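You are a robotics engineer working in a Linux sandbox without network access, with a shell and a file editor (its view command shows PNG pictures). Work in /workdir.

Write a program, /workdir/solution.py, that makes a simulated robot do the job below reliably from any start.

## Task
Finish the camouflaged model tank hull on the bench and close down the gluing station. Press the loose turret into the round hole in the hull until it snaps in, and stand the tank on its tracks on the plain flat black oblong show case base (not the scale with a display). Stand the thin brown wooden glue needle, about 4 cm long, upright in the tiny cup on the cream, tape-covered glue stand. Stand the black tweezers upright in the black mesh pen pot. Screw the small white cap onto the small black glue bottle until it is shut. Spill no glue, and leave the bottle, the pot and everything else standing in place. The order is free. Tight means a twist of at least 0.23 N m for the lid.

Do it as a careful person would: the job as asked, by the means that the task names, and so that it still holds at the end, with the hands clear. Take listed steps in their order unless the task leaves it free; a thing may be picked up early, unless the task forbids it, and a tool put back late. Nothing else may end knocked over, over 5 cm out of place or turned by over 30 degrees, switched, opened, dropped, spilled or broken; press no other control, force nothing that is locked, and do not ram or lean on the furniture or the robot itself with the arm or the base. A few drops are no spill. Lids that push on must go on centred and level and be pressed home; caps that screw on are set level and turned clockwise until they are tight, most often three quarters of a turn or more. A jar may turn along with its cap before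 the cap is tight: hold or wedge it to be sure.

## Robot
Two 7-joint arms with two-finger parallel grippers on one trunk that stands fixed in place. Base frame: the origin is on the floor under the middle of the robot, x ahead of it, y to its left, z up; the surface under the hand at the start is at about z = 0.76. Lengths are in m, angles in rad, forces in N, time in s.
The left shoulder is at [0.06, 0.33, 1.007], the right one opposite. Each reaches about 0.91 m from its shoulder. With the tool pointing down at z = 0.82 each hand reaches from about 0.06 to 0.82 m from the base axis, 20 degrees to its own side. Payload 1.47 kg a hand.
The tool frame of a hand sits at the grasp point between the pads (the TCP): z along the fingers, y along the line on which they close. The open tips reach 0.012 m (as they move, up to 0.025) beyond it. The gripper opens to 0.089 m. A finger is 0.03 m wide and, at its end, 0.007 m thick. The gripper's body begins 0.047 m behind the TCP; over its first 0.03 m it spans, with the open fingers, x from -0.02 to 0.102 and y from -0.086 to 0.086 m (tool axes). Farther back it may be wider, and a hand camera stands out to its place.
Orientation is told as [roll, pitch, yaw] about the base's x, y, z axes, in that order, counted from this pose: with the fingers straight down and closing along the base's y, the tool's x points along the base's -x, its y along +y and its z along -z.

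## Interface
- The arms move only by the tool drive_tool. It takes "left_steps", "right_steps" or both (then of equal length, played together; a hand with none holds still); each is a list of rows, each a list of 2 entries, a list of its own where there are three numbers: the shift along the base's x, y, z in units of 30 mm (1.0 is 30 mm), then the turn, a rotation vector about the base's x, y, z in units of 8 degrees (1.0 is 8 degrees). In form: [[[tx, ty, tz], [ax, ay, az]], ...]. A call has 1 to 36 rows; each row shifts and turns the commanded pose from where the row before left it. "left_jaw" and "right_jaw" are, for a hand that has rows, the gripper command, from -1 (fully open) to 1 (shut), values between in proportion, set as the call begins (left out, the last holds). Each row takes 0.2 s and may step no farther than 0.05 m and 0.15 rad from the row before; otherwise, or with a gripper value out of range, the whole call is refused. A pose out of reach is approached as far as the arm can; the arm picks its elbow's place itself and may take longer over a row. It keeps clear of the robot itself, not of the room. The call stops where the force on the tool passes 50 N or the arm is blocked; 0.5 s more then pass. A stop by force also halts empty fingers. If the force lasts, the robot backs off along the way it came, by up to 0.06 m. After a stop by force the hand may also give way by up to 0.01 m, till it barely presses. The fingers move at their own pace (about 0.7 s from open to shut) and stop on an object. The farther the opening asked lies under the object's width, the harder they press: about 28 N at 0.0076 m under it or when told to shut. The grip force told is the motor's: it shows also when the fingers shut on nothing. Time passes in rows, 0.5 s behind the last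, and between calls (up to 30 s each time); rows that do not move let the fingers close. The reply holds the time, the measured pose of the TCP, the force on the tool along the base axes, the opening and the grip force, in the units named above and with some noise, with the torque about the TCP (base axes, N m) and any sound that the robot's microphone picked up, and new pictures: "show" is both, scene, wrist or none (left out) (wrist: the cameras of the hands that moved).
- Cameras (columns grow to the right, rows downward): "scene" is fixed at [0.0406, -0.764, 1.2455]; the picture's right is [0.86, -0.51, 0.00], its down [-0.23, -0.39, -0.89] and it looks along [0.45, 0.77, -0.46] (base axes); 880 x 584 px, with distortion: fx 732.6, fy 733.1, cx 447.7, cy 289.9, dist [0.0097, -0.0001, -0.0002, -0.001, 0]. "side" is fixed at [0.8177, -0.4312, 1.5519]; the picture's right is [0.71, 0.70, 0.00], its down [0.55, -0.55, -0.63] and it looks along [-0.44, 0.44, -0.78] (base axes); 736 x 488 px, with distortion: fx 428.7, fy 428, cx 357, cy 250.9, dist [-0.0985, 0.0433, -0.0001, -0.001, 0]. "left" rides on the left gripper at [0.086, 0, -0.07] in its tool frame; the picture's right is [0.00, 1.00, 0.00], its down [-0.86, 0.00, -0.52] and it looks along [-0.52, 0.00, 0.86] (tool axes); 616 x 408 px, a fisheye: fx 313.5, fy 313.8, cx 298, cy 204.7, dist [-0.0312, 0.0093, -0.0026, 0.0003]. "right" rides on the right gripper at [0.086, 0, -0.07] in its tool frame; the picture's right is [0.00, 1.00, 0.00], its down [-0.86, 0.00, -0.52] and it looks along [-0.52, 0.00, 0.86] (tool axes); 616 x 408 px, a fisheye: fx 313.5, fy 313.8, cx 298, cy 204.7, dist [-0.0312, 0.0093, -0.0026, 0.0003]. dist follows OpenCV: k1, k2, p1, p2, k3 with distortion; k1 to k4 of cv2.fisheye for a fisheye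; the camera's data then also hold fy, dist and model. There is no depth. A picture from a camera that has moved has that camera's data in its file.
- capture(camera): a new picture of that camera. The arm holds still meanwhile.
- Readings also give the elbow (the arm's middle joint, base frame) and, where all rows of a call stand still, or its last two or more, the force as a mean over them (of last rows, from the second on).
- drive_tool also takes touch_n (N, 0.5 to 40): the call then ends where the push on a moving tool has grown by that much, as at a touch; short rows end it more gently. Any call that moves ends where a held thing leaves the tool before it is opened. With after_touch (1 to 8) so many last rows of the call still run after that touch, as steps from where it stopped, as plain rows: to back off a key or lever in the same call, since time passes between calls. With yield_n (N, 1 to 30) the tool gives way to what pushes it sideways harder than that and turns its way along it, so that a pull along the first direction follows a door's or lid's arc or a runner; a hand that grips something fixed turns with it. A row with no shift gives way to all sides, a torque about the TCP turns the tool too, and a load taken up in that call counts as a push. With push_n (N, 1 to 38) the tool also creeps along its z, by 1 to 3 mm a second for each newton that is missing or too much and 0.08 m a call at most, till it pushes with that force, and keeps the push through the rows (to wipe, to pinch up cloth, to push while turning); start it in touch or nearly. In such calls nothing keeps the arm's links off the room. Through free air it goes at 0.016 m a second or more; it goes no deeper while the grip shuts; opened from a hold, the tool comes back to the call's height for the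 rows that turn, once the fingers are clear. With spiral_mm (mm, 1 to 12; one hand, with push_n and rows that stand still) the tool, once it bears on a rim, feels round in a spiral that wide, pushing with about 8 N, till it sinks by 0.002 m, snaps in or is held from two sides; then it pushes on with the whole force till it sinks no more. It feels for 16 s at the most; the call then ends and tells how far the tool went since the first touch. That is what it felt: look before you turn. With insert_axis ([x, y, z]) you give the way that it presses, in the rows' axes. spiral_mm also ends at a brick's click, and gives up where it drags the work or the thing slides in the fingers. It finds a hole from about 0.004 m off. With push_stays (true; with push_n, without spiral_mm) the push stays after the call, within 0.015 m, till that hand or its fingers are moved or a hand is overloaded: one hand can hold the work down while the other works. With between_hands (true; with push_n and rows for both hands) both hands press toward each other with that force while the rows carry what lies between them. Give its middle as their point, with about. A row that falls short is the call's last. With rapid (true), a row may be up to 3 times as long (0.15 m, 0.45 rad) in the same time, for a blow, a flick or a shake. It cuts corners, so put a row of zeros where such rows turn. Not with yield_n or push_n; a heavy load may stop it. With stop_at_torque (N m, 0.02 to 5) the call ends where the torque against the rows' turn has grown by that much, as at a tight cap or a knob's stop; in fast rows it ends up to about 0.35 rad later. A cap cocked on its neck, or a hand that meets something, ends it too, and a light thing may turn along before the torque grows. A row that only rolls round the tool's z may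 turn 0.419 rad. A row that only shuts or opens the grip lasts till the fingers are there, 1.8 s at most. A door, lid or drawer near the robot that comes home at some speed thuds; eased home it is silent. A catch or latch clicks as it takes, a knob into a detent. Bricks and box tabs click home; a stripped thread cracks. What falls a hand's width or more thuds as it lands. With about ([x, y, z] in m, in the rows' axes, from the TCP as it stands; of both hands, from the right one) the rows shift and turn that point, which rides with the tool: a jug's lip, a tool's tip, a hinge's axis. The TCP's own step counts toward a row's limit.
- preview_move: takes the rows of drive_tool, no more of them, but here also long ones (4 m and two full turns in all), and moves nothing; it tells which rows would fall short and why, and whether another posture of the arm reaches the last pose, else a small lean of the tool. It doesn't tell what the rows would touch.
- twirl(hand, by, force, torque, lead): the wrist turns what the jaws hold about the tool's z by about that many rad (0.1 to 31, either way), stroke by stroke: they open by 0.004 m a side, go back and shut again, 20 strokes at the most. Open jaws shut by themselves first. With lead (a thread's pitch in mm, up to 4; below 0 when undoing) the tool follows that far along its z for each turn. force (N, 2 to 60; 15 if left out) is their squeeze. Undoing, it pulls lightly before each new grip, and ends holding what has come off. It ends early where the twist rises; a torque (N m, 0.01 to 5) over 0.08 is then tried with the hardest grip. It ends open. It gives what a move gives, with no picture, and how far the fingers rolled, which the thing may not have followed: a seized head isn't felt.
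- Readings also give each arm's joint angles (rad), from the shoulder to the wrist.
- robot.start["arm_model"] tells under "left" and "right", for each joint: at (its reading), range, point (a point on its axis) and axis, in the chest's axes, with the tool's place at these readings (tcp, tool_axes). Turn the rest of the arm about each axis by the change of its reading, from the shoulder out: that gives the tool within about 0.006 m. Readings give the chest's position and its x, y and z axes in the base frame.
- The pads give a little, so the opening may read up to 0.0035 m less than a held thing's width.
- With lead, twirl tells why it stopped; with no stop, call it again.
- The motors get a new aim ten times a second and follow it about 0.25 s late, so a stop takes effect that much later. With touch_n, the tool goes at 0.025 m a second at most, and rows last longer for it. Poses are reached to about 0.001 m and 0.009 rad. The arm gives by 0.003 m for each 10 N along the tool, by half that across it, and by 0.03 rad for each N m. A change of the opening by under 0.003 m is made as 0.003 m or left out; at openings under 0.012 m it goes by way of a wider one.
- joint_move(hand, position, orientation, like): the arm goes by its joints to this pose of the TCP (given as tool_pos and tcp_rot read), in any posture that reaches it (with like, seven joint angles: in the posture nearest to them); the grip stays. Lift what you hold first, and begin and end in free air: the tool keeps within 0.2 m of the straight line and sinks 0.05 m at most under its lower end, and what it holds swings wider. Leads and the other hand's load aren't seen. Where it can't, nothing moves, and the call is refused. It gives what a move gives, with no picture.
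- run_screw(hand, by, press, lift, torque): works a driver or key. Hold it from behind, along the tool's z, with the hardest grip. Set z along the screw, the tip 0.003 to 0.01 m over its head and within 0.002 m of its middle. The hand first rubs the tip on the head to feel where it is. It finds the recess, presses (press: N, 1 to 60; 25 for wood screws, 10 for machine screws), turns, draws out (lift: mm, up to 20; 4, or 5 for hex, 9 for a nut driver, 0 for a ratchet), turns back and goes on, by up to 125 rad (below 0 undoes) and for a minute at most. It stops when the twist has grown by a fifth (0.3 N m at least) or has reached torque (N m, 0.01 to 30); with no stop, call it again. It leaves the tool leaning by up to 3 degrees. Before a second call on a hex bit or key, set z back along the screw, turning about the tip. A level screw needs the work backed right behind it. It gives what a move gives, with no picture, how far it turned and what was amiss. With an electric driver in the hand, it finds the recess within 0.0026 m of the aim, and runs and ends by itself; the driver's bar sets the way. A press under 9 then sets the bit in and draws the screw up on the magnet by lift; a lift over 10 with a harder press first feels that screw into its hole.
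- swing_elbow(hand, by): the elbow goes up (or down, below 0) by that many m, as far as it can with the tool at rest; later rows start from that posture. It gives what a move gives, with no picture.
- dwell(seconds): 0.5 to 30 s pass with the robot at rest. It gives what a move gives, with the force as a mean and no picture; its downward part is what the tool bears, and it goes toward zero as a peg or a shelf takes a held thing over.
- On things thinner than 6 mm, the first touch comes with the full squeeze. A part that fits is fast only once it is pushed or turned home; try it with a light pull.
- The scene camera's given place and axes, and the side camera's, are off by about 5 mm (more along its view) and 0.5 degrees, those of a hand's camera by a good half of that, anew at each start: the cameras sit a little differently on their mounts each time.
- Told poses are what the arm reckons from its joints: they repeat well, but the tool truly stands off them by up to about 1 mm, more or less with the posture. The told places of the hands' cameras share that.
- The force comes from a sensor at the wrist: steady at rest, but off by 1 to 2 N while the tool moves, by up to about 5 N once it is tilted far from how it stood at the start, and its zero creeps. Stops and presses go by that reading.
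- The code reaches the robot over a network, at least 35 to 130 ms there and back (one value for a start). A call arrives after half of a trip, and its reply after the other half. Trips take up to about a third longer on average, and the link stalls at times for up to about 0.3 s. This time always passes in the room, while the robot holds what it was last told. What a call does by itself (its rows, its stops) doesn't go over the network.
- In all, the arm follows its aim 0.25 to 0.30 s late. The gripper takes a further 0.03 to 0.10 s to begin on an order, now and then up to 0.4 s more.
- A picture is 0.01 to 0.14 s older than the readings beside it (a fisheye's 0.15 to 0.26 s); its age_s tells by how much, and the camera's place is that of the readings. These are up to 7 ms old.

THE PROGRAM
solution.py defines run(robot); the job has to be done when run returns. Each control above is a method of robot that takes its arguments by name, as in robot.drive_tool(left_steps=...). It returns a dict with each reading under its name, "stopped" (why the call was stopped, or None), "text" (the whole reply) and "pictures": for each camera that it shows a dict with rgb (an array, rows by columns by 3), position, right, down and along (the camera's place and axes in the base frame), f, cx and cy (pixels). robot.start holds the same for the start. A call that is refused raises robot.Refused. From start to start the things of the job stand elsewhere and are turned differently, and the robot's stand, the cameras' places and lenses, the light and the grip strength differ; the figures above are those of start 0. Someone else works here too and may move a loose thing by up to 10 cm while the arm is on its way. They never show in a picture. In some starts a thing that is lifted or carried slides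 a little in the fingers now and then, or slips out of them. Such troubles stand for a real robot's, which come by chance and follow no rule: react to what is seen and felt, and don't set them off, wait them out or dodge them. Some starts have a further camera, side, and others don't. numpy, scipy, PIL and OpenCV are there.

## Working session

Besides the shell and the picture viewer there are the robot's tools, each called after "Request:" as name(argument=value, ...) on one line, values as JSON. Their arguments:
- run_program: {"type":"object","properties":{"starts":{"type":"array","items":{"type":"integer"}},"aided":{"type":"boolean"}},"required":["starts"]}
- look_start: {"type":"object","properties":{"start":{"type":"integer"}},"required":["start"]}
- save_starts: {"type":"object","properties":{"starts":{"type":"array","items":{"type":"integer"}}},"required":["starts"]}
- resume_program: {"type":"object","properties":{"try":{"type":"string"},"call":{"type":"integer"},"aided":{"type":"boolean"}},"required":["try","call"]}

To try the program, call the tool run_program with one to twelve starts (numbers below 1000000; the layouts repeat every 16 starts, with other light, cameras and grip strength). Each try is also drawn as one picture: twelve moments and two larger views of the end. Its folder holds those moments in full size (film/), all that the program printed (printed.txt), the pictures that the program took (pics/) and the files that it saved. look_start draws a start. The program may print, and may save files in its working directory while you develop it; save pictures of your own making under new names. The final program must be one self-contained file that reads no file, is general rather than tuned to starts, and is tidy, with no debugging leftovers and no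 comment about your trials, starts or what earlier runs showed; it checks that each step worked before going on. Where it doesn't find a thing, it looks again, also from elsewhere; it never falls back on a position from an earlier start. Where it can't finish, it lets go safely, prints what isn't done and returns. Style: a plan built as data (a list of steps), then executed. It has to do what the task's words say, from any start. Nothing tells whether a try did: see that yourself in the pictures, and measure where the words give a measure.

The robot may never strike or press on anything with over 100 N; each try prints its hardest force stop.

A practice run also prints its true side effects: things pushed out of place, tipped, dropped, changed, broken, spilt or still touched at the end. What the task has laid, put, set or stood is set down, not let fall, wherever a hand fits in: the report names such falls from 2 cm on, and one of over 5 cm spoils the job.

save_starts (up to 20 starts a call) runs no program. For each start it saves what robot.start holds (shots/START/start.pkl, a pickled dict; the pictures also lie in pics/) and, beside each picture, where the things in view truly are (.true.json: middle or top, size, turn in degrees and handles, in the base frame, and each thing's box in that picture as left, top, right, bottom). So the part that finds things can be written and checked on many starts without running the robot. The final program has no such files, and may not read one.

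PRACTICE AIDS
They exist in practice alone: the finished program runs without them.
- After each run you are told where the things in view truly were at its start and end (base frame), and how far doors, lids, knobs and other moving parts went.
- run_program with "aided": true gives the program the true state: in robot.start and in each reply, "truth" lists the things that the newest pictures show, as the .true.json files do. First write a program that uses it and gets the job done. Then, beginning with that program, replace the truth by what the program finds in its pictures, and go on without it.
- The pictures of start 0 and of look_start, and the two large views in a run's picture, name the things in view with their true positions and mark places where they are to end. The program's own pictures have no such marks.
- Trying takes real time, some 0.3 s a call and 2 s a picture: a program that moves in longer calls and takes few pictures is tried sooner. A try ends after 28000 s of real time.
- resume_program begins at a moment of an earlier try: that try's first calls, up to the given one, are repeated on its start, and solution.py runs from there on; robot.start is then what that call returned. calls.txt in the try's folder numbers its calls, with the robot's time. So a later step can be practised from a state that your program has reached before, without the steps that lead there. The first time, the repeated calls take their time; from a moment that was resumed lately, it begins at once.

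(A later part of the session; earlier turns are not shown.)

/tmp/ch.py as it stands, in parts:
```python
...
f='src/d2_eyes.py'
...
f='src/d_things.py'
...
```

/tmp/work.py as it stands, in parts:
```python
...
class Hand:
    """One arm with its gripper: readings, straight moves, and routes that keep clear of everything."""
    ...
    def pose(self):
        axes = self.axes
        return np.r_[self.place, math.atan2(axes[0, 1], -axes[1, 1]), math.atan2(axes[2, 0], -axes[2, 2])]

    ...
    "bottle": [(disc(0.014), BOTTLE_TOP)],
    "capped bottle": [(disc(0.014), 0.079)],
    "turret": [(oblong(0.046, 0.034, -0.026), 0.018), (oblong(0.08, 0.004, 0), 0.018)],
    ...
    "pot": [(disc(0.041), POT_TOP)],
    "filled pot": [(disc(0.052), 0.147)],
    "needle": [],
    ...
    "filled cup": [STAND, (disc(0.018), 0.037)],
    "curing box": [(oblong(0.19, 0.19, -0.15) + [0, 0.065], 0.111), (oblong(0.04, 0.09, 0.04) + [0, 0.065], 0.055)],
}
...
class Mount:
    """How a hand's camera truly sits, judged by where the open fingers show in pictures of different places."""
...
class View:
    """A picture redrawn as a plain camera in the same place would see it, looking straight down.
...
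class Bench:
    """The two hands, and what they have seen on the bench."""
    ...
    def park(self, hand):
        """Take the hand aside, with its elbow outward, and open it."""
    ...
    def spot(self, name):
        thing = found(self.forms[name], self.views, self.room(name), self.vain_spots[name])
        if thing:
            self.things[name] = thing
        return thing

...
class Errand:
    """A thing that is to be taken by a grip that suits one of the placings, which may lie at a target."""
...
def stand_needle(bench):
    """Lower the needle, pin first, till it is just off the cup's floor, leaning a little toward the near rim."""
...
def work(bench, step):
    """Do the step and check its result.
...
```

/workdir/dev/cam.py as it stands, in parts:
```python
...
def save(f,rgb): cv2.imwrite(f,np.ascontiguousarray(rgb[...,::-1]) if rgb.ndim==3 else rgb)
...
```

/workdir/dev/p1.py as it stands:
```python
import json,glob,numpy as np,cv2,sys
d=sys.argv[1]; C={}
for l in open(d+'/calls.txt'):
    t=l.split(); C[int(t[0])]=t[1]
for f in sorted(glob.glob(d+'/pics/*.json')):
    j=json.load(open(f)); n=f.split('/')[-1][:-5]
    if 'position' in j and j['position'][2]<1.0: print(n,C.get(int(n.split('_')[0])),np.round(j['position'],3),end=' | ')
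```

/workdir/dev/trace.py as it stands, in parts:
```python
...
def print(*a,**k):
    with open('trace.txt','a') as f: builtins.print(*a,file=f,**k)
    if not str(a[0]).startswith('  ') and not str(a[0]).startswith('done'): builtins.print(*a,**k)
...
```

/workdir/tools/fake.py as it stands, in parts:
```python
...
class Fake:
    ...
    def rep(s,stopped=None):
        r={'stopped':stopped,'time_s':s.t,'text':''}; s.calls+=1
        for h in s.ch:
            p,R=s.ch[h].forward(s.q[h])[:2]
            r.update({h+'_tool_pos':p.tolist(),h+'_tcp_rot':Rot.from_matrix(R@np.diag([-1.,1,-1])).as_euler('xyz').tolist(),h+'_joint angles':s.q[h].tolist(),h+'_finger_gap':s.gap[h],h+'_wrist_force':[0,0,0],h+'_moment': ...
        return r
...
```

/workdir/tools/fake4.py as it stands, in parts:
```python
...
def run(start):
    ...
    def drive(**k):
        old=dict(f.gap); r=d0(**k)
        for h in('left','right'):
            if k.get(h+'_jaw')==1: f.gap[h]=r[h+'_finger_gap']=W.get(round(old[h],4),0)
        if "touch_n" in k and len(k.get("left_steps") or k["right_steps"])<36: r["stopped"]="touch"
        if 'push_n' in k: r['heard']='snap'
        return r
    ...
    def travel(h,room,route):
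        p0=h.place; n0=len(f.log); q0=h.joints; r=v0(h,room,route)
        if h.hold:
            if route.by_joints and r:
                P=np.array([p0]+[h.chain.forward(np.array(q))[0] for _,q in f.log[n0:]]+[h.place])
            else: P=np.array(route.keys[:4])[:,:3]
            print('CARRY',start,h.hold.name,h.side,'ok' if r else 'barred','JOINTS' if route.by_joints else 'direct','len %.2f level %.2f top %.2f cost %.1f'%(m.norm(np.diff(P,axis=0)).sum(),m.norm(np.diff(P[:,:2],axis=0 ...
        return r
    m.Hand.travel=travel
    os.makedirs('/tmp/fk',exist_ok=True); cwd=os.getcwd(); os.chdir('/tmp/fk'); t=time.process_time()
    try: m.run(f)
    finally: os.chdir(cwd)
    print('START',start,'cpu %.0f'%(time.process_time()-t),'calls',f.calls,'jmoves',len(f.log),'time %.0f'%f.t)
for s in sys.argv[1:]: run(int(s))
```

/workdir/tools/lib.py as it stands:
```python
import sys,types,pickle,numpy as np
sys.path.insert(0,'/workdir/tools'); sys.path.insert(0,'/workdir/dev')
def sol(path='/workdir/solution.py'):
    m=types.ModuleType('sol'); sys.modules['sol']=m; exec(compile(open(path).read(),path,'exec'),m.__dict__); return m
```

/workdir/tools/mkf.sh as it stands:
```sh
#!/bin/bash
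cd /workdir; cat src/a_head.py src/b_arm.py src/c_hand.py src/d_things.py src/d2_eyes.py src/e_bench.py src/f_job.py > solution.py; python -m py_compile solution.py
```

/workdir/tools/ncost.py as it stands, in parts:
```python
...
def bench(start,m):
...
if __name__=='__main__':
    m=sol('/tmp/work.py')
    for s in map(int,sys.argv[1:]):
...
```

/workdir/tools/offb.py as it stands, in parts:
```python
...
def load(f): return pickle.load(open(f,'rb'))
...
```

```bash
cd /workdir; cat > tools/noff.py <<'E'
"""the needle step, dry, on a bench rebuilt from a run's survey pictures"""
import sys,os,time,glob,json,numpy as np,cv2
from PIL import Image
sys.path.insert(0,'/workdir/tools')
from lib import sol
from fake import Fake
np.set_printoptions(suppress=True,precision=3,linewidth=170)
def pic(f):
    j=json.load(open(f)); j['rgb']=np.array(Image.open(f[:-4]+'png').convert('RGB')); j['side']=f.split('_')[-1][:-5]; return j
def go(run):
    m=sol('/tmp/work.py'); f=Fake(m.__dict__,0,verbose=False); b=m.Bench(f); H={h.side:h for h in b.hands}
    P=[pic(x) for x in sorted(glob.glob(run+'/pics/*.json')) if '000_' not in x][:10]
    for s in H: b.mounts[H[s]]=m.Mount([p for p in P if p['side']==s])
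    b.views=[m.View(p,b.mounts[H[p['side']]]) for p in P]
    for n in ("curing box","bottle","pot","case","hull","cup","turret","needle"): b.spot(n)
    b.things['capped bottle']=m.replace(b.things.pop('bottle'),form='capped bottle'); b.things['filled pot']=m.replace(b.things.pop('pot'),form='filled pot')
    print('==',run,{n:(*np.round(b.things[n].place[:2],3).tolist(),round(b.things[n].angle/m.DEG)) for n in('needle','hull','case','cup')})
    for h in b.hands: b.park(h)
    def close(self,hand,name): self.close_view=self.views[0]; return self.things[name]
    m.Bench.close_look=close; m.clear_of_chips=lambda v,t,w:w
    d0=f.drive_tool
    def drive(**k):
        r=d0(**k)
        for h in('left','right'):
            if k.get(h+'_jaw')==1: f.gap[h]=r[h+'_finger_gap']=0.0035
        if "touch_n" in k and len(k.get("left_steps") or k["right_steps"])<36: r["stopped"]="touch"
        return r
    f.drive_tool=drive
    v0=m.Hand.travel; L=[]
    def travel(h,room,route):
        p0=h.place; r=v0(h,room,route)
        if h.hold:
            K=np.array(route.keys[:4])[:,:3]; L.append((p0,h.place))
            print('  CARRY',h.side,r,'JOINTS' if route.by_joints else 'direct','top %.2f cost %.1f'%(K[:,2].max(),route.cost),'grip heading %.0f tilt %.0f'%tuple(h.hold.pose[3:]/m.DEG),p0,h.place,'q4 %.2f'%h.joints[3])
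        return r
    m.Hand.travel=travel
    w0=m.Errand.best_route
    def best(e):
        r=w0(e); print('  effort %.1f'%r.cost,e.bench.things[e.name].place[:2],round(e.bench.things[e.name].angle/m.DEG)); return r
    m.Errand.best_route=best
    h0=m.handy_places
    def handy(b,n):
        r=h0(b,n); print('  handy',[(round(float(c),1),*np.round(x.place[:2],2).tolist(),round(x.angle/m.DEG)) for c,x in r[:8]]); return r
    m.handy_places=handy
    t=time.process_time()
    try: m.stand_needle(b)
    except m.Setback as e: print('  setback',e)
    print('  cpu %.0f'%(time.process_time()-t))
for r in sys.argv[1:]: go('runs/'+r)
E
export OMP_NUM_THREADS=1; time (python tools/noff.py 070_start74 070_start77 070_start78 070_start80 > /tmp/fa.txt 2>&1 & python tools/noff.py 070_start85 068_start70 068_start69 068_start62 > /tmp/fb.txt 2>&1; wait); cat /tmp/fa.txt /tmp/fb.txt
```

```text
== runs/070_start74 {'needle': (0.261, 0.174, 0), 'hull': (0.331, 0.151, 76), 'case': (0.315, 0.279, -2), 'cup': (0.332, 0.008, 0)}
  effort 10.8 [0.261 0.174] 0
  handy [(4.0, 0.42, 0.18, 225), (4.4, 0.42, 0.18, 180), (4.4, 0.42, 0.18, 270), (4.4, 0.42, 0.18, 90), (4.6, 0.42, 0.18, 135), (5.4, 0.4, 0.12, 225), (6.0, 0.58, 0.25, 45), (6.1, 0.4, 0.12, 135)]
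  CARRY left True direct top 0.83 cost 6.2 grip heading 180 tilt 25 [0.258 0.174 0.783] [0.42  0.177 0.823] q4 2.63
  effort 4.1 [0.42 0.18] -270
  effort 4.1 [0.42 0.18] -270
  CARRY left True direct top 0.86 cost 1.7 grip heading 90 tilt 63 [0.42  0.165 0.778] [0.342 0.008 0.859] q4 2.13
  cpu 18
== runs/070_start77 {'needle': (0.261, 0.173, 2), 'hull': (0.391, 0.146, 90), 'case': (0.313, 0.272, 14), 'cup': (0.331, 0.007, 0)}
  effort 12.6 [0.261 0.173] 2
  handy [(3.8, 0.31, 0.16, 47), (4.9, 0.31, 0.16, 2), (5.7, 0.31, 0.16, 227), (5.9, 0.43, 0.23, 182), (5.9, 0.23, 0.12, 47), (6.0, 0.46, -0.06, 272), (6.1, 0.46, -0.06, 227), (6.5, 0.64, 0.11, 272)]
  CARRY left True direct top 0.82 cost 4.7 grip heading -178 tilt 25 [0.258 0.173 0.783] [0.308 0.158 0.823] q4 2.72
  effort 4.4 [0.31 0.16] 47
  effort 4.4 [0.31 0.16] 47
  CARRY left True direct top 0.86 cost 2.0 grip heading 47 tilt 63 [0.3   0.149 0.778] [0.338 0.014 0.859] q4 2.35
  cpu 18
== runs/070_start78 {'needle': (0.26, 0.175, 1), 'hull': (0.433, 0.171, 73), 'case': (0.261, 0.256, 27), 'cup': (0.332, 0.008, 0)}
  effort 10.4 [0.26  0.175] 1
  handy [(3.3, 0.32, 0.15, 46), (3.9, 0.32, 0.15, 1), (4.0, 0.32, 0.15, 136), (4.6, 0.36, 0.2, 271), (4.9, 0.36, 0.2, 46), (5.1, 0.32, 0.15, 226), (5.3, 0.36, 0.2, 226), (5.3, 0.4, 0.29, 46)]
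  CARRY left True direct top 0.82 cost 4.3 grip heading -179 tilt 25 [0.257 0.175 0.783] [0.318 0.148 0.823] q4 2.67
  effort 4.2 [0.32 0.15] 46
  effort 4.2 [0.32 0.15] 46
  CARRY left True direct top 0.86 cost 1.7 grip heading 46 tilt 63 [0.31  0.139 0.778] [0.341 0.011 0.859] q4 2.21
  cpu 21
== runs/070_start80 {'needle': (0.261, 0.125, 0), 'hull': (0.363, 0.075, 164), 'case': (0.315, 0.192, 4), 'cup': (0.332, -0.038, 0)}
  effort 4.5 [0.261 0.125] 0
  effort 4.5 [0.261 0.125] 0
  CARRY right True direct top 0.86 cost 1.2 grip heading -0 tilt 63 [0.246 0.125 0.778] [ 0.341 -0.038  0.859] q4 2.21
  cpu 4
== runs/070_start85 {'needle': (0.308, 0.175, -1), 'hull': (0.394, 0.103, 175), 'case': (0.31, 0.23, -9), 'cup': (0.387, 0.008, 0)}
  handy [(3.8, 0.46, 0.19, 269), (3.8, 0.46, 0.19, 224), (4.1, 0.46, 0.26, 224), (4.2, 0.46, 0.19, 179), (4.4, 0.46, 0.26, 179), (4.5, 0.46, 0.26, 134), (4.5, 0.46, 0.19, 134), (4.9, 0.41, 0.31, 179)]
  CARRY right True direct top 0.82 cost 5.5 grip heading 179 tilt 38 [0.312 0.175 0.783] [0.46  0.186 0.823] q4 1.80
  effort 4.1 [0.46 0.19] -91
  effort 4.1 [0.46 0.19] -91
  CARRY left True direct top 0.85 cost 2.0 grip heading -91 tilt 63 [0.46  0.205 0.778] [0.363 0.008 0.854] q4 2.54
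  cpu 16
== runs/068_start70 {'needle': (0.311, 0.177, 1), 'hull': (0.511, 0.207, -83), 'case': (0.377, 0.258, -3), 'cup': (0.382, 0.01, 0)}
  effort 11.5 [0.311 0.177] 1
  handy [(3.8, 0.38, 0.13, 1), (4.5, 0.38, 0.13, 46), (4.8, 0.38, 0.13, 136), (4.8, 0.44, 0.14, 136), (4.9, 0.44, 0.14, 1), (5.0, 0.38, 0.13, 181), (5.1, 0.32, 0.14, 46), (5.1, 0.32, 0.14, 181)]
  CARRY right True direct top 0.82 cost 4.8 grip heading -179 tilt 25 [0.308 0.177 0.783] [0.377 0.13  0.823] q4 1.45
  effort 4.1 [0.38 0.13] 1
  effort 4.1 [0.38 0.13] 1
  CARRY right True direct top 0.86 cost 1.0 grip heading 1 tilt 63 [0.365 0.13  0.778] [0.392 0.01  0.859] q4 1.93
  cpu 20
== runs/068_start69 {'needle': (0.311, 0.173, -1), 'hull': (0.39, 0.1, 175), 'case': (0.313, 0.229, -8), 'cup': (0.386, 0.009, 0)}
  effort 14.0 [0.311 0.173] -1
  handy [(3.7, 0.46, 0.19, 269), (3.8, 0.46, 0.19, 224), (4.1, 0.46, 0.19, 179), (4.2, 0.46, 0.26, 224), (4.4, 0.46, 0.19, 134), (4.5, 0.46, 0.26, 179), (4.6, 0.46, 0.26, 134), (4.8, 0.41, 0.31, 179)]
  CARRY right True direct top 0.82 cost 5.4 grip heading 179 tilt 38 [0.314 0.173 0.783] [0.46  0.186 0.823] q4 1.80
  effort 4.1 [0.46 0.19] -91
  effort 4.1 [0.46 0.19] -91
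  CARRY left True direct top 0.85 cost 2.0 grip heading -91 tilt 63 [0.46  0.205 0.778] [0.363 0.009 0.854] q4 2.54
  cpu 20
== runs/068_start62 {'needle': (0.26, 0.173, 0), 'hull': (0.429, 0.169, 70), 'case': (0.267, 0.257, 26), 'cup': (0.332, 0.006, 0)}
  effort 10.0 [0.26  0.173] 0
  handy [(3.3, 0.32, 0.15, 45), (4.0, 0.32, 0.15, 0), (4.2, 0.32, 0.15, 135), (4.6, 0.36, 0.2, 270), (4.9, 0.36, 0.2, 45), (5.3, 0.36, 0.2, 225), (5.4, 0.26, 0.14, 225), (5.5, 0.32, 0.15, 225)]
  CARRY left True direct top 0.82 cost 4.3 grip heading -180 tilt 25 [0.257 0.173 0.783] [0.318 0.148 0.823] q4 2.66
  effort 4.2 [0.32 0.15] 45
  effort 4.2 [0.32 0.15] 45
  CARRY left True direct top 0.86 cost 1.6 grip heading 45 tilt 63 [0.309 0.139 0.778] [0.341 0.009 0.859] q4 2.21
  cpu 12
real	2m17.465s
user	4m22.114s
sys	0m6.432s
```

```bash
cd /workdir; tools/mkf.sh; python3 -m pyflakes solution.py 2>&1 | head; awk 'length>120{print FILENAME": "FNR": "length}' solution.py; grep -n "fetch" solution.py; wc -l solution.py; grep -n "pickle\|open(\|truth" solution.py; cp -r src dev/src_071; cp solution.py dev/solution_071.py
```

```text
python3.13: No module named pyflakes
1476:    def fetch(self):
1517:    hand = Errand(bench, name, SPARE_GRIPS, placings).fetch()
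1543:        hand = errand.fetch()
1851 solution.py
```

Request:
run_program(starts=[86,90,93,101])

```text
start 86: the program ran to its end; ended at 598 s after 365 calls; force stops 0; side effects: none; picture: runs/071_start86/film.png
truly, at the start (base frame, m): model tank hull middle [0.51, 0.209, 0.771], turned 6.0 degrees; case top [0.38, 0.256, 0.772], turned -93.0 degrees; glue needle middle [0.323, 0.175, 0.762], turned -90.0 degrees; glue cup top [0.381, 0.009, 0.779], turned -90.0 degrees; black tweezers middle [0.277, -0.072, 0.764], turned 82.0 degrees; pen pot top [0.687, -0.173, 0.764], turned 41.0 degrees; lens glue bottle middle [0.41, -0.243, 0.796], turned -116.0 degrees; curing box power switch middle [0.545, -0.315, 0.866], turned to 8.0 degrees (shut 8.0, open -8.0); used foil sheet middle [0.41, -0.162, 0.76], its own corners [[0.359, -0.143, 0.76], [0.373, -0.201, 0.76], [0.46, -0.181, 0.76], [0.447, -0.122, 0.76]], 100% lying open; model stowage box middle [0.455, 0.08, 0.761], turned 20.0 degrees; lid middle [0.53, -0.17, 0.768], turned -90.0 degrees; holographic foil sheet middle [0.395, -0.091, 0.76], its own corners [[0.332, -0.065, 0.76], [0.349, -0.142, 0.765], [0.458, -0.118, 0.76], [0.441, -0.04, 0.76]], 100% lying open; foil snippet middle [0.466, 0.058, 0.76], its own corners [[0.458, 0.067, 0.76], [0.456, 0.051, 0.76], [0.474, 0.049, 0.76], [0.476, 0.065, 0.76]], 100% lying open; clear backing film middle [0.338, -0.146, 0.76], its own corners [[0.321, -0.124, 0.76], [0.334, -0.173, 0.76], [0.355, -0.167, 0.76], [0.342, -0.119, 0.76]], 100% lying open; foil snippet middle [0.465, 0.038, 0.76], its own corners [[0.455, 0.042, 0.76], [0.457, 0.03, 0.76], [0.475, 0.034, 0.76], [0.473, 0.046, 0.76]], 100% lying open; foil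 offcut middle [0.508, 0.051, 0.76], its own corners [[0.48, 0.091, 0.76], [0.489, 0.007, 0.76], [0.533, 0.011, 0.76], [0.535, 0.097, 0.76]], 100% lying open
truly, at the end (base frame, m): model tank hull middle [0.384, 0.255, 0.783], turned -92.0 degrees; case top [0.38, 0.256, 0.772], turned -93.0 degrees; glue needle middle [0.379, 0.008, 0.795], turned -132.0 degrees; glue cup top [0.381, 0.009, 0.779], turned -90.0 degrees; black tweezers middle [0.688, -0.199, 0.833], turned 81.0 degrees; pen pot top [0.687, -0.174, 0.764], turned 41.0 degrees; lens glue bottle middle [0.412, -0.243, 0.796], turned -122.0 degrees; curing box start button middle [0.545, -0.44, 0.867], slid to -0.0 (shut 0.0, open 0.004); nearly empty bag of model parts middle [0.375, 0.404, 0.765]; lid middle [0.412, -0.243, 0.829], turned 4.0 degrees; curing box power switch middle [0.545, -0.315, 0.866], turned to 8.0 degrees (shut 8.0, open -8.0); model turret middle [0.354, 0.257, 0.796], turned -95.0 degrees; curing box cord middle [0.417, -0.574, 0.775]; show case middle [0.38, 0.256, 0.766], turned -93.0 degrees; dusting brush middle [0.512, 0.395, 0.765], turned -86.0 degrees; curing box middle [0.6, -0.38, 0.812], turned -90.0 degrees
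truly, parts that move: curing box power switch turns from 8 (shut) to -8 (open) degrees: 8 at the start, 8 to 8 on the way, 8 at the end; curing box start button slides from 0 (shut) to 4 (open) mm: -0 at the start, -0 to -0 on the way, -0 at the end; zero button slides from 0 (shut) to 4 (open) mm: -0 at the start, -0 to -0 on the way, -0 at the end; count button slides from 0 (shut) to 5 (open) mm: -0 at the start, -0 to -0 on the way, -0 at the end; curing box drawer slides from 0 (shut) to 150 (open) mm: 0 at the start, 0 to 0 on the way, 0 at the end; fume fan switch turns from 8 (shut) to -8 (open) degrees: 8 at the start, 8 to 8 on the way, 8 at the end; fan rotor turns from 0 (shut) to 360 (open) degrees: 0 at the start, 0 to 0 on the way, 0 at the end; black tweezers leaf turns from 0 (shut) to 2 (open) degrees: -0 at the start, -0 to 1.9 on the way, -0 at the end
done: set the cap on the bottle
done: screw the cap tight
done: stand the tweezers in the pen pot
done: stand the needle in the glue cup
done: set the turret into the hull
done: press the turret home
done: stand the tank on the show case base

start 90: the program ran to its end; ended at 588 s after 332 calls; force stops 0; side effects: none; picture: runs/071_start90/film.png
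truly, at the start (base frame, m): model tank hull middle [0.331, 0.148, 0.771], turned 165.0 degrees; case top [0.316, 0.278, 0.772], turned -92.0 degrees; glue needle middle [0.273, 0.175, 0.762], turned -90.0 degrees; glue cup top [0.331, 0.009, 0.779], turned -90.0 degrees; black tweezers middle [0.227, -0.072, 0.764], turned 82.0 degrees; pen pot top [0.654, -0.178, 0.764], turned -148.0 degrees; lens glue bottle middle [0.528, -0.121, 0.796], turned 156.0 degrees; holographic foil sheet middle [0.345, -0.091, 0.76], its own corners [[0.282, -0.065, 0.76], [0.299, -0.142, 0.765], [0.408, -0.118, 0.76], [0.391, -0.04, 0.76]], 100% lying open; curing box power switch middle [0.495, -0.315, 0.866], turned to 8.0 degrees (shut 8.0, open -8.0); used foil sheet middle [0.36, -0.162, 0.76], its own corners [[0.309, -0.143, 0.76], [0.323, -0.201, 0.76], [0.41, -0.181, 0.76], [0.397, -0.122, 0.76]], 100% lying open; small parts tin middle [0.38, -0.016, 0.769], turned -90.0 degrees; lid middle [0.48, -0.17, 0.768], turned -90.0 degrees; clear backing film middle [0.288, -0.146, 0.76], its own corners [[0.271, -0.124, 0.76], [0.284, -0.173, 0.76], [0.305, -0.167, 0.76], [0.292, -0.119, 0.76]], 100% lying open; taped glue stand middle [0.327, 0.011, 0.779], turned -97.0 degrees; rolled tape scrap middle [0.362, 0.016, 0.762], turned 7.0 degrees; model road wheel middle [0.376, 0.023, 0.762], turned -69.0 degrees
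truly, at the end (base frame, m): model tank hull middle [0.311, 0.278, 0.783], turned 88.0 degrees; case top [0.316, 0.278, 0.772], turned -92.0 degrees; glue needle middle [0.329, 0.008, 0.794], turned 42.0 degrees; glue cup top [0.331, 0.009, 0.779], turned -90.0 degrees; black tweezers middle [0.657, -0.204, 0.833], turned 82.0 degrees; pen pot top [0.654, -0.179, 0.764], turned -148.0 degrees; lens glue bottle middle [0.529, -0.12, 0.796], turned 147.0 degrees; curing box start button middle [0.495, -0.44, 0.867], slid to -0.0 (shut 0.0, open 0.004); curing box power switch middle [0.495, -0.315, 0.866], turned to 8.0 degrees (shut 8.0, open -8.0); nearly empty bag of model parts middle [0.325, 0.404, 0.765]; model turret middle [0.341, 0.276, 0.796], turned 86.0 degrees; curing box cord middle [0.367, -0.574, 0.775]; curing box middle [0.55, -0.38, 0.812], turned -90.0 degrees; show case middle [0.316, 0.278, 0.766], turned -92.0 degrees; dusting brush middle [0.462, 0.395, 0.765], turned -86.0 degrees; curing box drawer middle [0.499, -0.38, 0.782], slid to 0.0 (shut 0.0, open 0.15)
truly, parts that move: curing box power switch turns from 8 (shut) to -8 (open) degrees: 8 at the start, 8 to 8 on the way, 8 at the end; curing box start button slides from 0 (shut) to 4 (open) mm: -0 at the start, -0 to -0 on the way, -0 at the end; zero button slides from 0 (shut) to 4 (open) mm: -0 at the start, -0 to -0 on the way, -0 at the end; count button slides from 0 (shut) to 5 (open) mm: -0 at the start, -0 to -0 on the way, -0 at the end; curing box drawer slides from 0 (shut) to 150 (open) mm: 0 at the start, 0 to 0 on the way, 0 at the end; fume fan switch turns from 8 (shut) to -8 (open) degrees: 8 at the start, 8 to 8 on the way, 8 at the end; fan rotor turns from 0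 (shut) to 360 (open) degrees: 0 at the start, 0 to 0 on the way, 0 at the end; black tweezers leaf turns from 0 (shut) to 2 (open) degrees: -0 at the start, -0 to 1.9 on the way, -0 at the end
done: set the cap on the bottle
done: screw the cap tight
done: stand the tweezers in the pen pot
done: stand the needle in the glue cup
done: set the turret into the hull
done: press the turret home
done: stand the tank on the show case base

start 93: the program ran to its end; ended at 555 s after 326 calls; force stops 0; side effects: none; picture: runs/071_start93/film.png
truly, at the start (base frame, m): model tank hull middle [0.394, 0.142, 0.771], turned 180.0 degrees; case top [0.306, 0.272, 0.772], turned -76.0 degrees; glue needle middle [0.273, 0.175, 0.762], turned -90.0 degrees; glue cup top [0.331, 0.009, 0.779], turned -90.0 degrees; black tweezers middle [0.319, -0.256, 0.764], turned -10.0 degrees; pen pot top [0.635, -0.199, 0.764], turned 160.0 degrees; lens glue bottle middle [0.513, -0.223, 0.796], turned -59.0 degrees; model stowage box middle [0.405, 0.08, 0.761], turned 20.0 degrees; foil snippet middle [0.416, 0.058, 0.76], its own corners [[0.408, 0.067, 0.76], [0.406, 0.051, 0.76], [0.424, 0.049, 0.76], [0.426, 0.065, 0.76]], 100% lying open; foil offcut middle [0.458, 0.051, 0.76], its own corners [[0.43, 0.091, 0.76], [0.439, 0.007, 0.76], [0.483, 0.011, 0.76], [0.485, 0.097, 0.76]], 100% lying open; foil snippet middle [0.415, 0.038, 0.76], its own corners [[0.405, 0.042, 0.76], [0.407, 0.03, 0.76], [0.425, 0.034, 0.76], [0.423, 0.046, 0.76]], 100% lying open; model road wheel middle [0.376, 0.023, 0.762], turned -69.0 degrees; model hatch middle [0.388, -0.002, 0.765], turned -83.0 degrees; model road wheel middle [0.396, -0.008, 0.766], turned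 87.0 degrees; rolled tape scrap middle [0.362, 0.016, 0.762], turned 7.0 degrees; model hatch middle [0.377, -0.001, 0.765], turned 40.0 degrees
truly, at the end (base frame, m): model tank hull middle [0.3, 0.271, 0.783], turned 103.0 degrees; case top [0.306, 0.272, 0.772], turned -76.0 degrees; glue needle middle [0.329, 0.009, 0.795], turned -94.0 degrees; glue cup top [0.331, 0.009, 0.779], turned -90.0 degrees; black tweezers middle [0.619, -0.179, 0.832], turned -59.0 degrees; pen pot top [0.635, -0.199, 0.764], turned 160.0 degrees; lens glue bottle middle [0.515, -0.223, 0.796], turned -65.0 degrees; curing box start button middle [0.495, -0.44, 0.867], slid to -0.0 (shut 0.0, open 0.004); curing box power switch middle [0.495, -0.315, 0.866], turned to 8.0 degrees (shut 8.0, open -8.0); nearly empty bag of model parts middle [0.325, 0.404, 0.765]; model turret middle [0.33, 0.278, 0.796], turned 103.0 degrees; curing box cord middle [0.367, -0.574, 0.775]; curing box middle [0.55, -0.38, 0.812], turned -90.0 degrees; show case middle [0.306, 0.272, 0.766], turned -76.0 degrees; dusting brush middle [0.462, 0.395, 0.765], turned -86.0 degrees; curing box drawer middle [0.499, -0.38, 0.782], slid to 0.0 (shut 0.0, open 0.15)
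truly, parts that move: curing box start button slides from 0 (shut) to 4 (open) mm: -0 at the start, -0 to -0 on the way, -0 at the end; curing box power switch turns from 8 (shut) to -8 (open) degrees: 8 at the start, 8 to 8 on the way, 8 at the end; zero button slides from 0 (shut) to 4 (open) mm: -0 at the start, -0 to -0 on the way, -0 at the end; count button slides from 0 (shut) to 5 (open) mm: -0 at the start, -0 to -0 on the way, -0 at the end; curing box drawer slides from 0 (shut) to 150 (open) mm: 0 at the start, 0 to 0 on the way, 0 at the end; fume fan switch turns from 8 (shut) to -8 (open) degrees: 8 at the start, 8 to 8 on the way, 8 at the end; black tweezers leaf turns from 0 (shut) to 2 (open) degrees: -0 at the start, -0 to 0.7 on the way, -0 at the end; fan rotor turns from 0 (shut) to 360 (open) degrees: 0 at the start, 0 to 0 on the way, 0 at the end
done: set the cap on the bottle
done: screw the cap tight
done: stand the tweezers in the pen pot
done: stand the needle in the glue cup
done: set the turret into the hull
done: press the turret home
done: stand the tank on the show case base

start 101: the program ran to its end; ended at 618 s after 373 calls; force stops 0; side effects: none; picture: runs/071_start101/film.png
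truly, at the start (base frame, m): model tank hull middle [0.396, 0.101, 0.771], turned -95.0 degrees; case top [0.312, 0.234, 0.772], turned -99.0 degrees; glue needle middle [0.323, 0.175, 0.762], turned -90.0 degrees; glue cup top [0.381, 0.009, 0.779], turned -90.0 degrees; black tweezers middle [0.314, -0.24, 0.764], turned -115.0 degrees; pen pot top [0.637, -0.186, 0.764], turned 156.0 degrees; lens glue bottle middle [0.479, -0.094, 0.796], turned 20.0 degrees; curing box power switch middle [0.545, -0.315, 0.866], turned to 8.0 degrees (shut 8.0, open -8.0); used foil sheet middle [0.41, -0.162, 0.76], its own corners [[0.359, -0.143, 0.76], [0.373, -0.201, 0.76], [0.46, -0.181, 0.76], [0.447, -0.122, 0.76]], 100% lying open; lid middle [0.53, -0.17, 0.768], turned -90.0 degrees; holographic foil sheet middle [0.395, -0.091, 0.76], its own corners [[0.332, -0.065, 0.76], [0.349, -0.142, 0.765], [0.458, -0.118, 0.76], [0.441, -0.04, 0.76]], 100% lying open; clear backing film middle [0.338, -0.146, 0.76], its own corners [[0.321, -0.124, 0.76], [0.334, -0.173, 0.76], [0.355, -0.167, 0.76], [0.342, -0.119, 0.76]], 100% lying open; black tweezers leaf middle [0.321, -0.234, 0.764], turned to -0.0 degrees (shut 0.0, open 2.0); model road wheel middle [0.434, -0.03, 0.766], turned 83.0 degrees; model stowage box middle [0.455, 0.08, 0.761], turned 20.0 degrees; model stowage box middle [0.415, -0.019, 0.766], turned -61.0 degrees
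truly, at the end (base frame, m): model tank hull middle [0.32, 0.233, 0.783], turned -100.0 degrees; case top [0.312, 0.234, 0.772], turned -99.0 degrees; glue needle middle [0.379, 0.008, 0.795], turned -103.0 degrees; glue cup top [0.381, 0.009, 0.779], turned -90.0 degrees; black tweezers middle [0.65, -0.161, 0.833], turned -121.0 degrees; pen pot top [0.638, -0.185, 0.764], turned 156.0 degrees; lens glue bottle middle [0.481, -0.093, 0.796], turned 14.0 degrees; curing box start button middle [0.545, -0.44, 0.867], slid to -0.0 (shut 0.0, open 0.004); nearly empty bag of model parts middle [0.375, 0.404, 0.765]; curing box power switch middle [0.545, -0.315, 0.866], turned to 8.0 degrees (shut 8.0, open -8.0); model turret middle [0.29, 0.239, 0.796], turned -100.0 degrees; curing box cord middle [0.417, -0.574, 0.775]; show case middle [0.312, 0.234, 0.766], turned -99.0 degrees; dusting brush middle [0.512, 0.395, 0.765], turned -86.0 degrees; curing box middle [0.6, -0.38, 0.812], turned -90.0 degrees; curing box drawer middle [0.549, -0.38, 0.782], slid to 0.0 (shut 0.0, open 0.15)
truly, parts that move: curing box power switch turns from 8 (shut) to -8 (open) degrees: 8 at the start, 8 to 8 on the way, 8 at the end; black tweezers leaf turns from 0 (shut) to 2 (open) degrees: -0 at the start, -0 to -0 on the way, -0 at the end; curing box start button slides from 0 (shut) to 4 (open) mm: -0 at the start, -0 to -0 on the way, -0 at the end; zero button slides from 0 (shut) to 4 (open) mm: -0 at the start, -0 to -0 on the way, -0 at the end; count button slides from 0 (shut) to 5 (open) mm: -0 at the start, -0 to -0 on the way, -0 at the end; curing box drawer slides from 0 (shut) to 150 (open) mm: 0 at the start, 0 to 0 on the way, 0 at the end; fume fan switch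 turns from 8 (shut) to -8 (open) degrees: 8 at the start, 8 to 8 on the way, 8 at the end; fan rotor turns from 0 (shut) to 360 (open) degrees: 0 at the start, 0 to 0 on the way, 0 at the end
done: set the cap on the bottle
done: screw the cap tight
done: stand the tweezers in the pen pot
setback, stand the needle in the glue cup: the fingers shut to 0.0000 m, which is not the needle
done: stand the needle in the glue cup
done: set the turret into the hull
done: press the turret home
done: stand the tank on the show case base
```

```bash
cd /workdir; python3 dev/p1.py runs/071_start101; echo; sed -n 160,262p runs/071_start101/calls.txt | awk '{printf "%s:%s:%s ",$1,$2,substr($4,1,5)}'; echo; for s in 86 90 93; do python3 dev/p1.py runs/071_start$s; echo; done
```

```text
062_right 108.6 [ 0.53  -0.168  0.97 ] | 070_right 124.2 [ 0.479 -0.091  0.935] | 078_right 143.8 [ 0.529 -0.17   0.929] | 106_right 193.7 [ 0.481 -0.092  0.99 ] | 113_left 203.9 [ 0.482 -0.093  0.979] | 162_left 289.6 [ 0.481 -0.092  0.988] | 170_right 298.1 [ 0.314 -0.242  0.93 ] | 177_right 310.0 [ 0.637 -0.186  0.975] | 181_right 329.6 [ 0.315 -0.244  0.93 ] | 207_left 371.4 [0.313 0.173 0.93 ] | 214_right 376.9 [0.311 0.175 0.931] | 232_left 397.3 [0.312 0.176 0.93 ] | 282_left 476.1 [0.406 0.146 0.93 ] | 289_right 483.4 [0.381 0.008 0.949] | 293_right 491.2 [0.406 0.148 0.93 ] | 309_right 517.1 [0.382 0.008 0.965] | 316_left 528.9 [0.661 0.316 0.934] | 323_left 541.2 [0.396 0.102 0.931] | 328_left 546.4 [0.66  0.316 0.934] | 349_left 580.5 [0.393 0.101 0.944] | 359_left 593.3 [0.392 0.099 0.93 ] | 383_left None [0.392 0.1   0.944] | 389_left None [0.392 0.102 0.929] | 397_left None [0.319 0.234 0.929] | 401_left None [0.394 0.099 0.93 ] | 416_left None [0.312 0.232 0.956] | 
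160:277.6:drive 161:285.5:drive 162:289.6:drive 163:290.7:drive 164:291.7:drive 165:293.2:drive 166:293.5:previ 167:296.5:drive 168:297.6:dwell 169:297.7:captu 170:298.1:previ 171:301.7:drive 172:302.0:previ 173:305.2:drive 174:306.4:dwell 175:306.4:captu 176:306.7:previ 177:310.0:drive 178:323.5:previ 179:328.4:drive 180:329.5:dwell 181:329.6:captu 182:331.2:drive 183:333.6:drive 184:338.1:drive 185:339.0:drive 186:340.1:drive 187:341.1:drive 188:342.2:drive 189:342.4:previ 190:347.3:drive 191:348.7:drive 192:350.2:drive 193:353.5:joint 194:356.8:joint 195:358.4:drive 196:359.5:dwell 197:359.6:captu 198:360.0:previ 199:362.9:drive 200:364.0:dwell 201:364.1:captu 202:364.5:previ 203:367.1:drive 204:368.2:dwell 205:368.3:captu 206:368.6:previ 207:371.4:drive 208:372.6:dwell 209:372.6:captu 210:372.9:previ 211:375.5:drive 212:376.6:dwell 213:376.7:captu 214:376.9:previ 215:379.8:drive 216:380.9:dwell 217:381.0:captu 218:381.6:previ 219:384.8:drive 220:385.1:previ 221:387.9:drive 222:389.0:dwell 223:389.1:captu 224:389.4:previ 225:391.8:drive 226:392.9:dwell 227:393.0:captu 228:393.3:previ 229:395.9:drive 230:397.0:dwell 231:397.1:captu 232:397.3:previ 233:399.8:drive 234:401.1:dwell 235:401.2:captu 236:401.4:previ 237:404.2:drive 238:405.4:dwell 239:405.5:captu 240:406.1:previ 241:409.6:drive 242:411.7:previ 243:415.4:drive 244:416.4:dwell 245:416.6:captu 246:416.9:previ 247:420.6:drive 248:422.2:previ 249:426.4:drive 250:427.5:dwell 251:427.6:captu 252:428.3:previ 253:430.4:drive 254:431.5:dwell 255:431.6:captu 256:433.1:drive 257:434.8:drive 258:439.4:drive 259:440.2:drive 260:441.3:drive 261:442.3:previ 262:446.1:drive 
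060_right 97.6 [ 0.533 -0.172  0.96 ] | 073_right 122.6 [ 0.414 -0.244  0.93 ] | 084_right 139.3 [ 0.53  -0.17   0.955] | 129_right 214.1 [ 0.415 -0.244  0.989] | 136_left 224.0 [ 0.413 -0.245  0.979] | 176_left 298.6 [ 0.411 -0.244  0.988] | 182_right 305.4 [ 0.276 -0.067  0.929] | 190_left 318.7 [ 0.688 -0.174  0.975] | 195_left 339.2 [ 0.276 -0.072  0.93 ] | 220_left 376.4 [0.309 0.173 0.93 ] | 233_left 396.2 [0.311 0.173 0.93 ] | 249_left 419.6 [0.369 0.129 0.929] | 259_right 438.6 [0.382 0.01  0.95 ] | 263_right 441.8 [0.371 0.129 0.93 ] | 279_right 469.4 [0.384 0.008 0.965] | 286_left 477.6 [0.659 0.315 0.933] | 295_left 488.6 [0.509 0.205 0.93 ] | 301_left 497.6 [0.66  0.315 0.933] | 336_left 549.8 [0.509 0.205 0.944] | 343_left 560.2 [0.509 0.205 0.929] | 367_left None [0.511 0.204 0.944] | 373_left None [0.512 0.202 0.93 ] | 384_left None [0.376 0.256 0.93 ] | 392_left None [0.511 0.202 0.93 ] | 407_left None [0.38  0.256 0.955] | 
060_right 100.5 [ 0.481 -0.171  0.961] | 068_right 119.7 [ 0.528 -0.117  0.931] | 073_right 131.9 [ 0.479 -0.17   0.961] | 099_right 179.8 [ 0.53  -0.121  0.99 ] | 107_left 191.5 [ 0.528 -0.121  0.979] | 154_left 280.0 [ 0.529 -0.12   0.99 ] | 161_right 292.7 [ 0.224 -0.068  0.93 ] | 168_left 303.2 [ 0.654 -0.176  0.974] | 172_left 318.3 [ 0.226 -0.071  0.929] | 198_left 366.1 [0.262 0.175 0.929] | 205_left 380.7 [0.261 0.174 0.929] | 221_left 412.1 [0.419 0.179 0.929] | 230_left 425.5 [0.334 0.01  0.949] | 234_left 430.2 [0.422 0.182 0.93 ] | 252_left 464.5 [0.333 0.009 0.966] | 258_left 472.6 [0.61  0.318 0.935] | 270_left 488.7 [0.332 0.152 0.93 ] | 279_left 503.6 [0.61  0.318 0.934] | 298_left 530.6 [0.332 0.153 0.944] | 306_left 546.0 [0.332 0.153 0.929] | 331_left 584.8 [0.331 0.155 0.944] | 337_left None [0.33  0.155 0.93 ] | 349_left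 None [0.315 0.28  0.93 ] | 357_left None [0.332 0.154 0.93 ] | 372_left None [0.315 0.279 0.956] | 
060_right 96.2 [ 0.482 -0.168  0.964] | 068_right 112.8 [ 0.512 -0.226  0.99 ] | 072_right 123.3 [ 0.48  -0.171  0.959] | 099_right 169.7 [ 0.514 -0.224  0.989] | 114_left 191.6 [ 0.514 -0.224  0.98 ] | 159_left 262.8 [ 0.516 -0.222  0.988] | 166_right 283.7 [ 0.322 -0.256  0.93 ] | 175_right 297.8 [ 0.635 -0.2    0.975] | 182_right 317.3 [ 0.318 -0.255  0.956] | 209_left 368.7 [0.263 0.175 0.93 ] | 218_left 385.1 [0.262 0.176 0.93 ] | 235_left 410.6 [0.32 0.19 0.93] | 244_left 424.5 [0.334 0.009 0.949] | 249_left 432.8 [0.32 0.19 0.93] | 265_left 459.9 [0.333 0.009 0.965] | 272_left 470.6 [0.612 0.318 0.933] | 280_left 484.0 [0.393 0.147 0.93 ] | 284_left 492.0 [0.611 0.318 0.934] | 304_left 521.9 [0.394 0.146 0.944] | 310_left 528.8 [0.394 0.147 0.93 ] | 334_left None [0.394 0.148 0.944] | 341_left None [0.394 0.148 0.929] | 347_left None [0.307 0.274 0.928] | 351_left None [0.396 0.145 0.929] | 366_left None [0.305 0.274 0.955] | 
```

```bash
cd /workdir; python3 - <<'E'
from PIL import Image
W=Image.new('RGB',(1232,816))
for k,n in enumerate(['214_right','232_left','282_left','293_right']):
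    W.paste(Image.open(f'runs/071_start101/pics/{n}.png').convert('RGB'),(616*(k%2),408*(k//2)))
W.save('/tmp/chk4.png')
E
```

```text
(no output)
```

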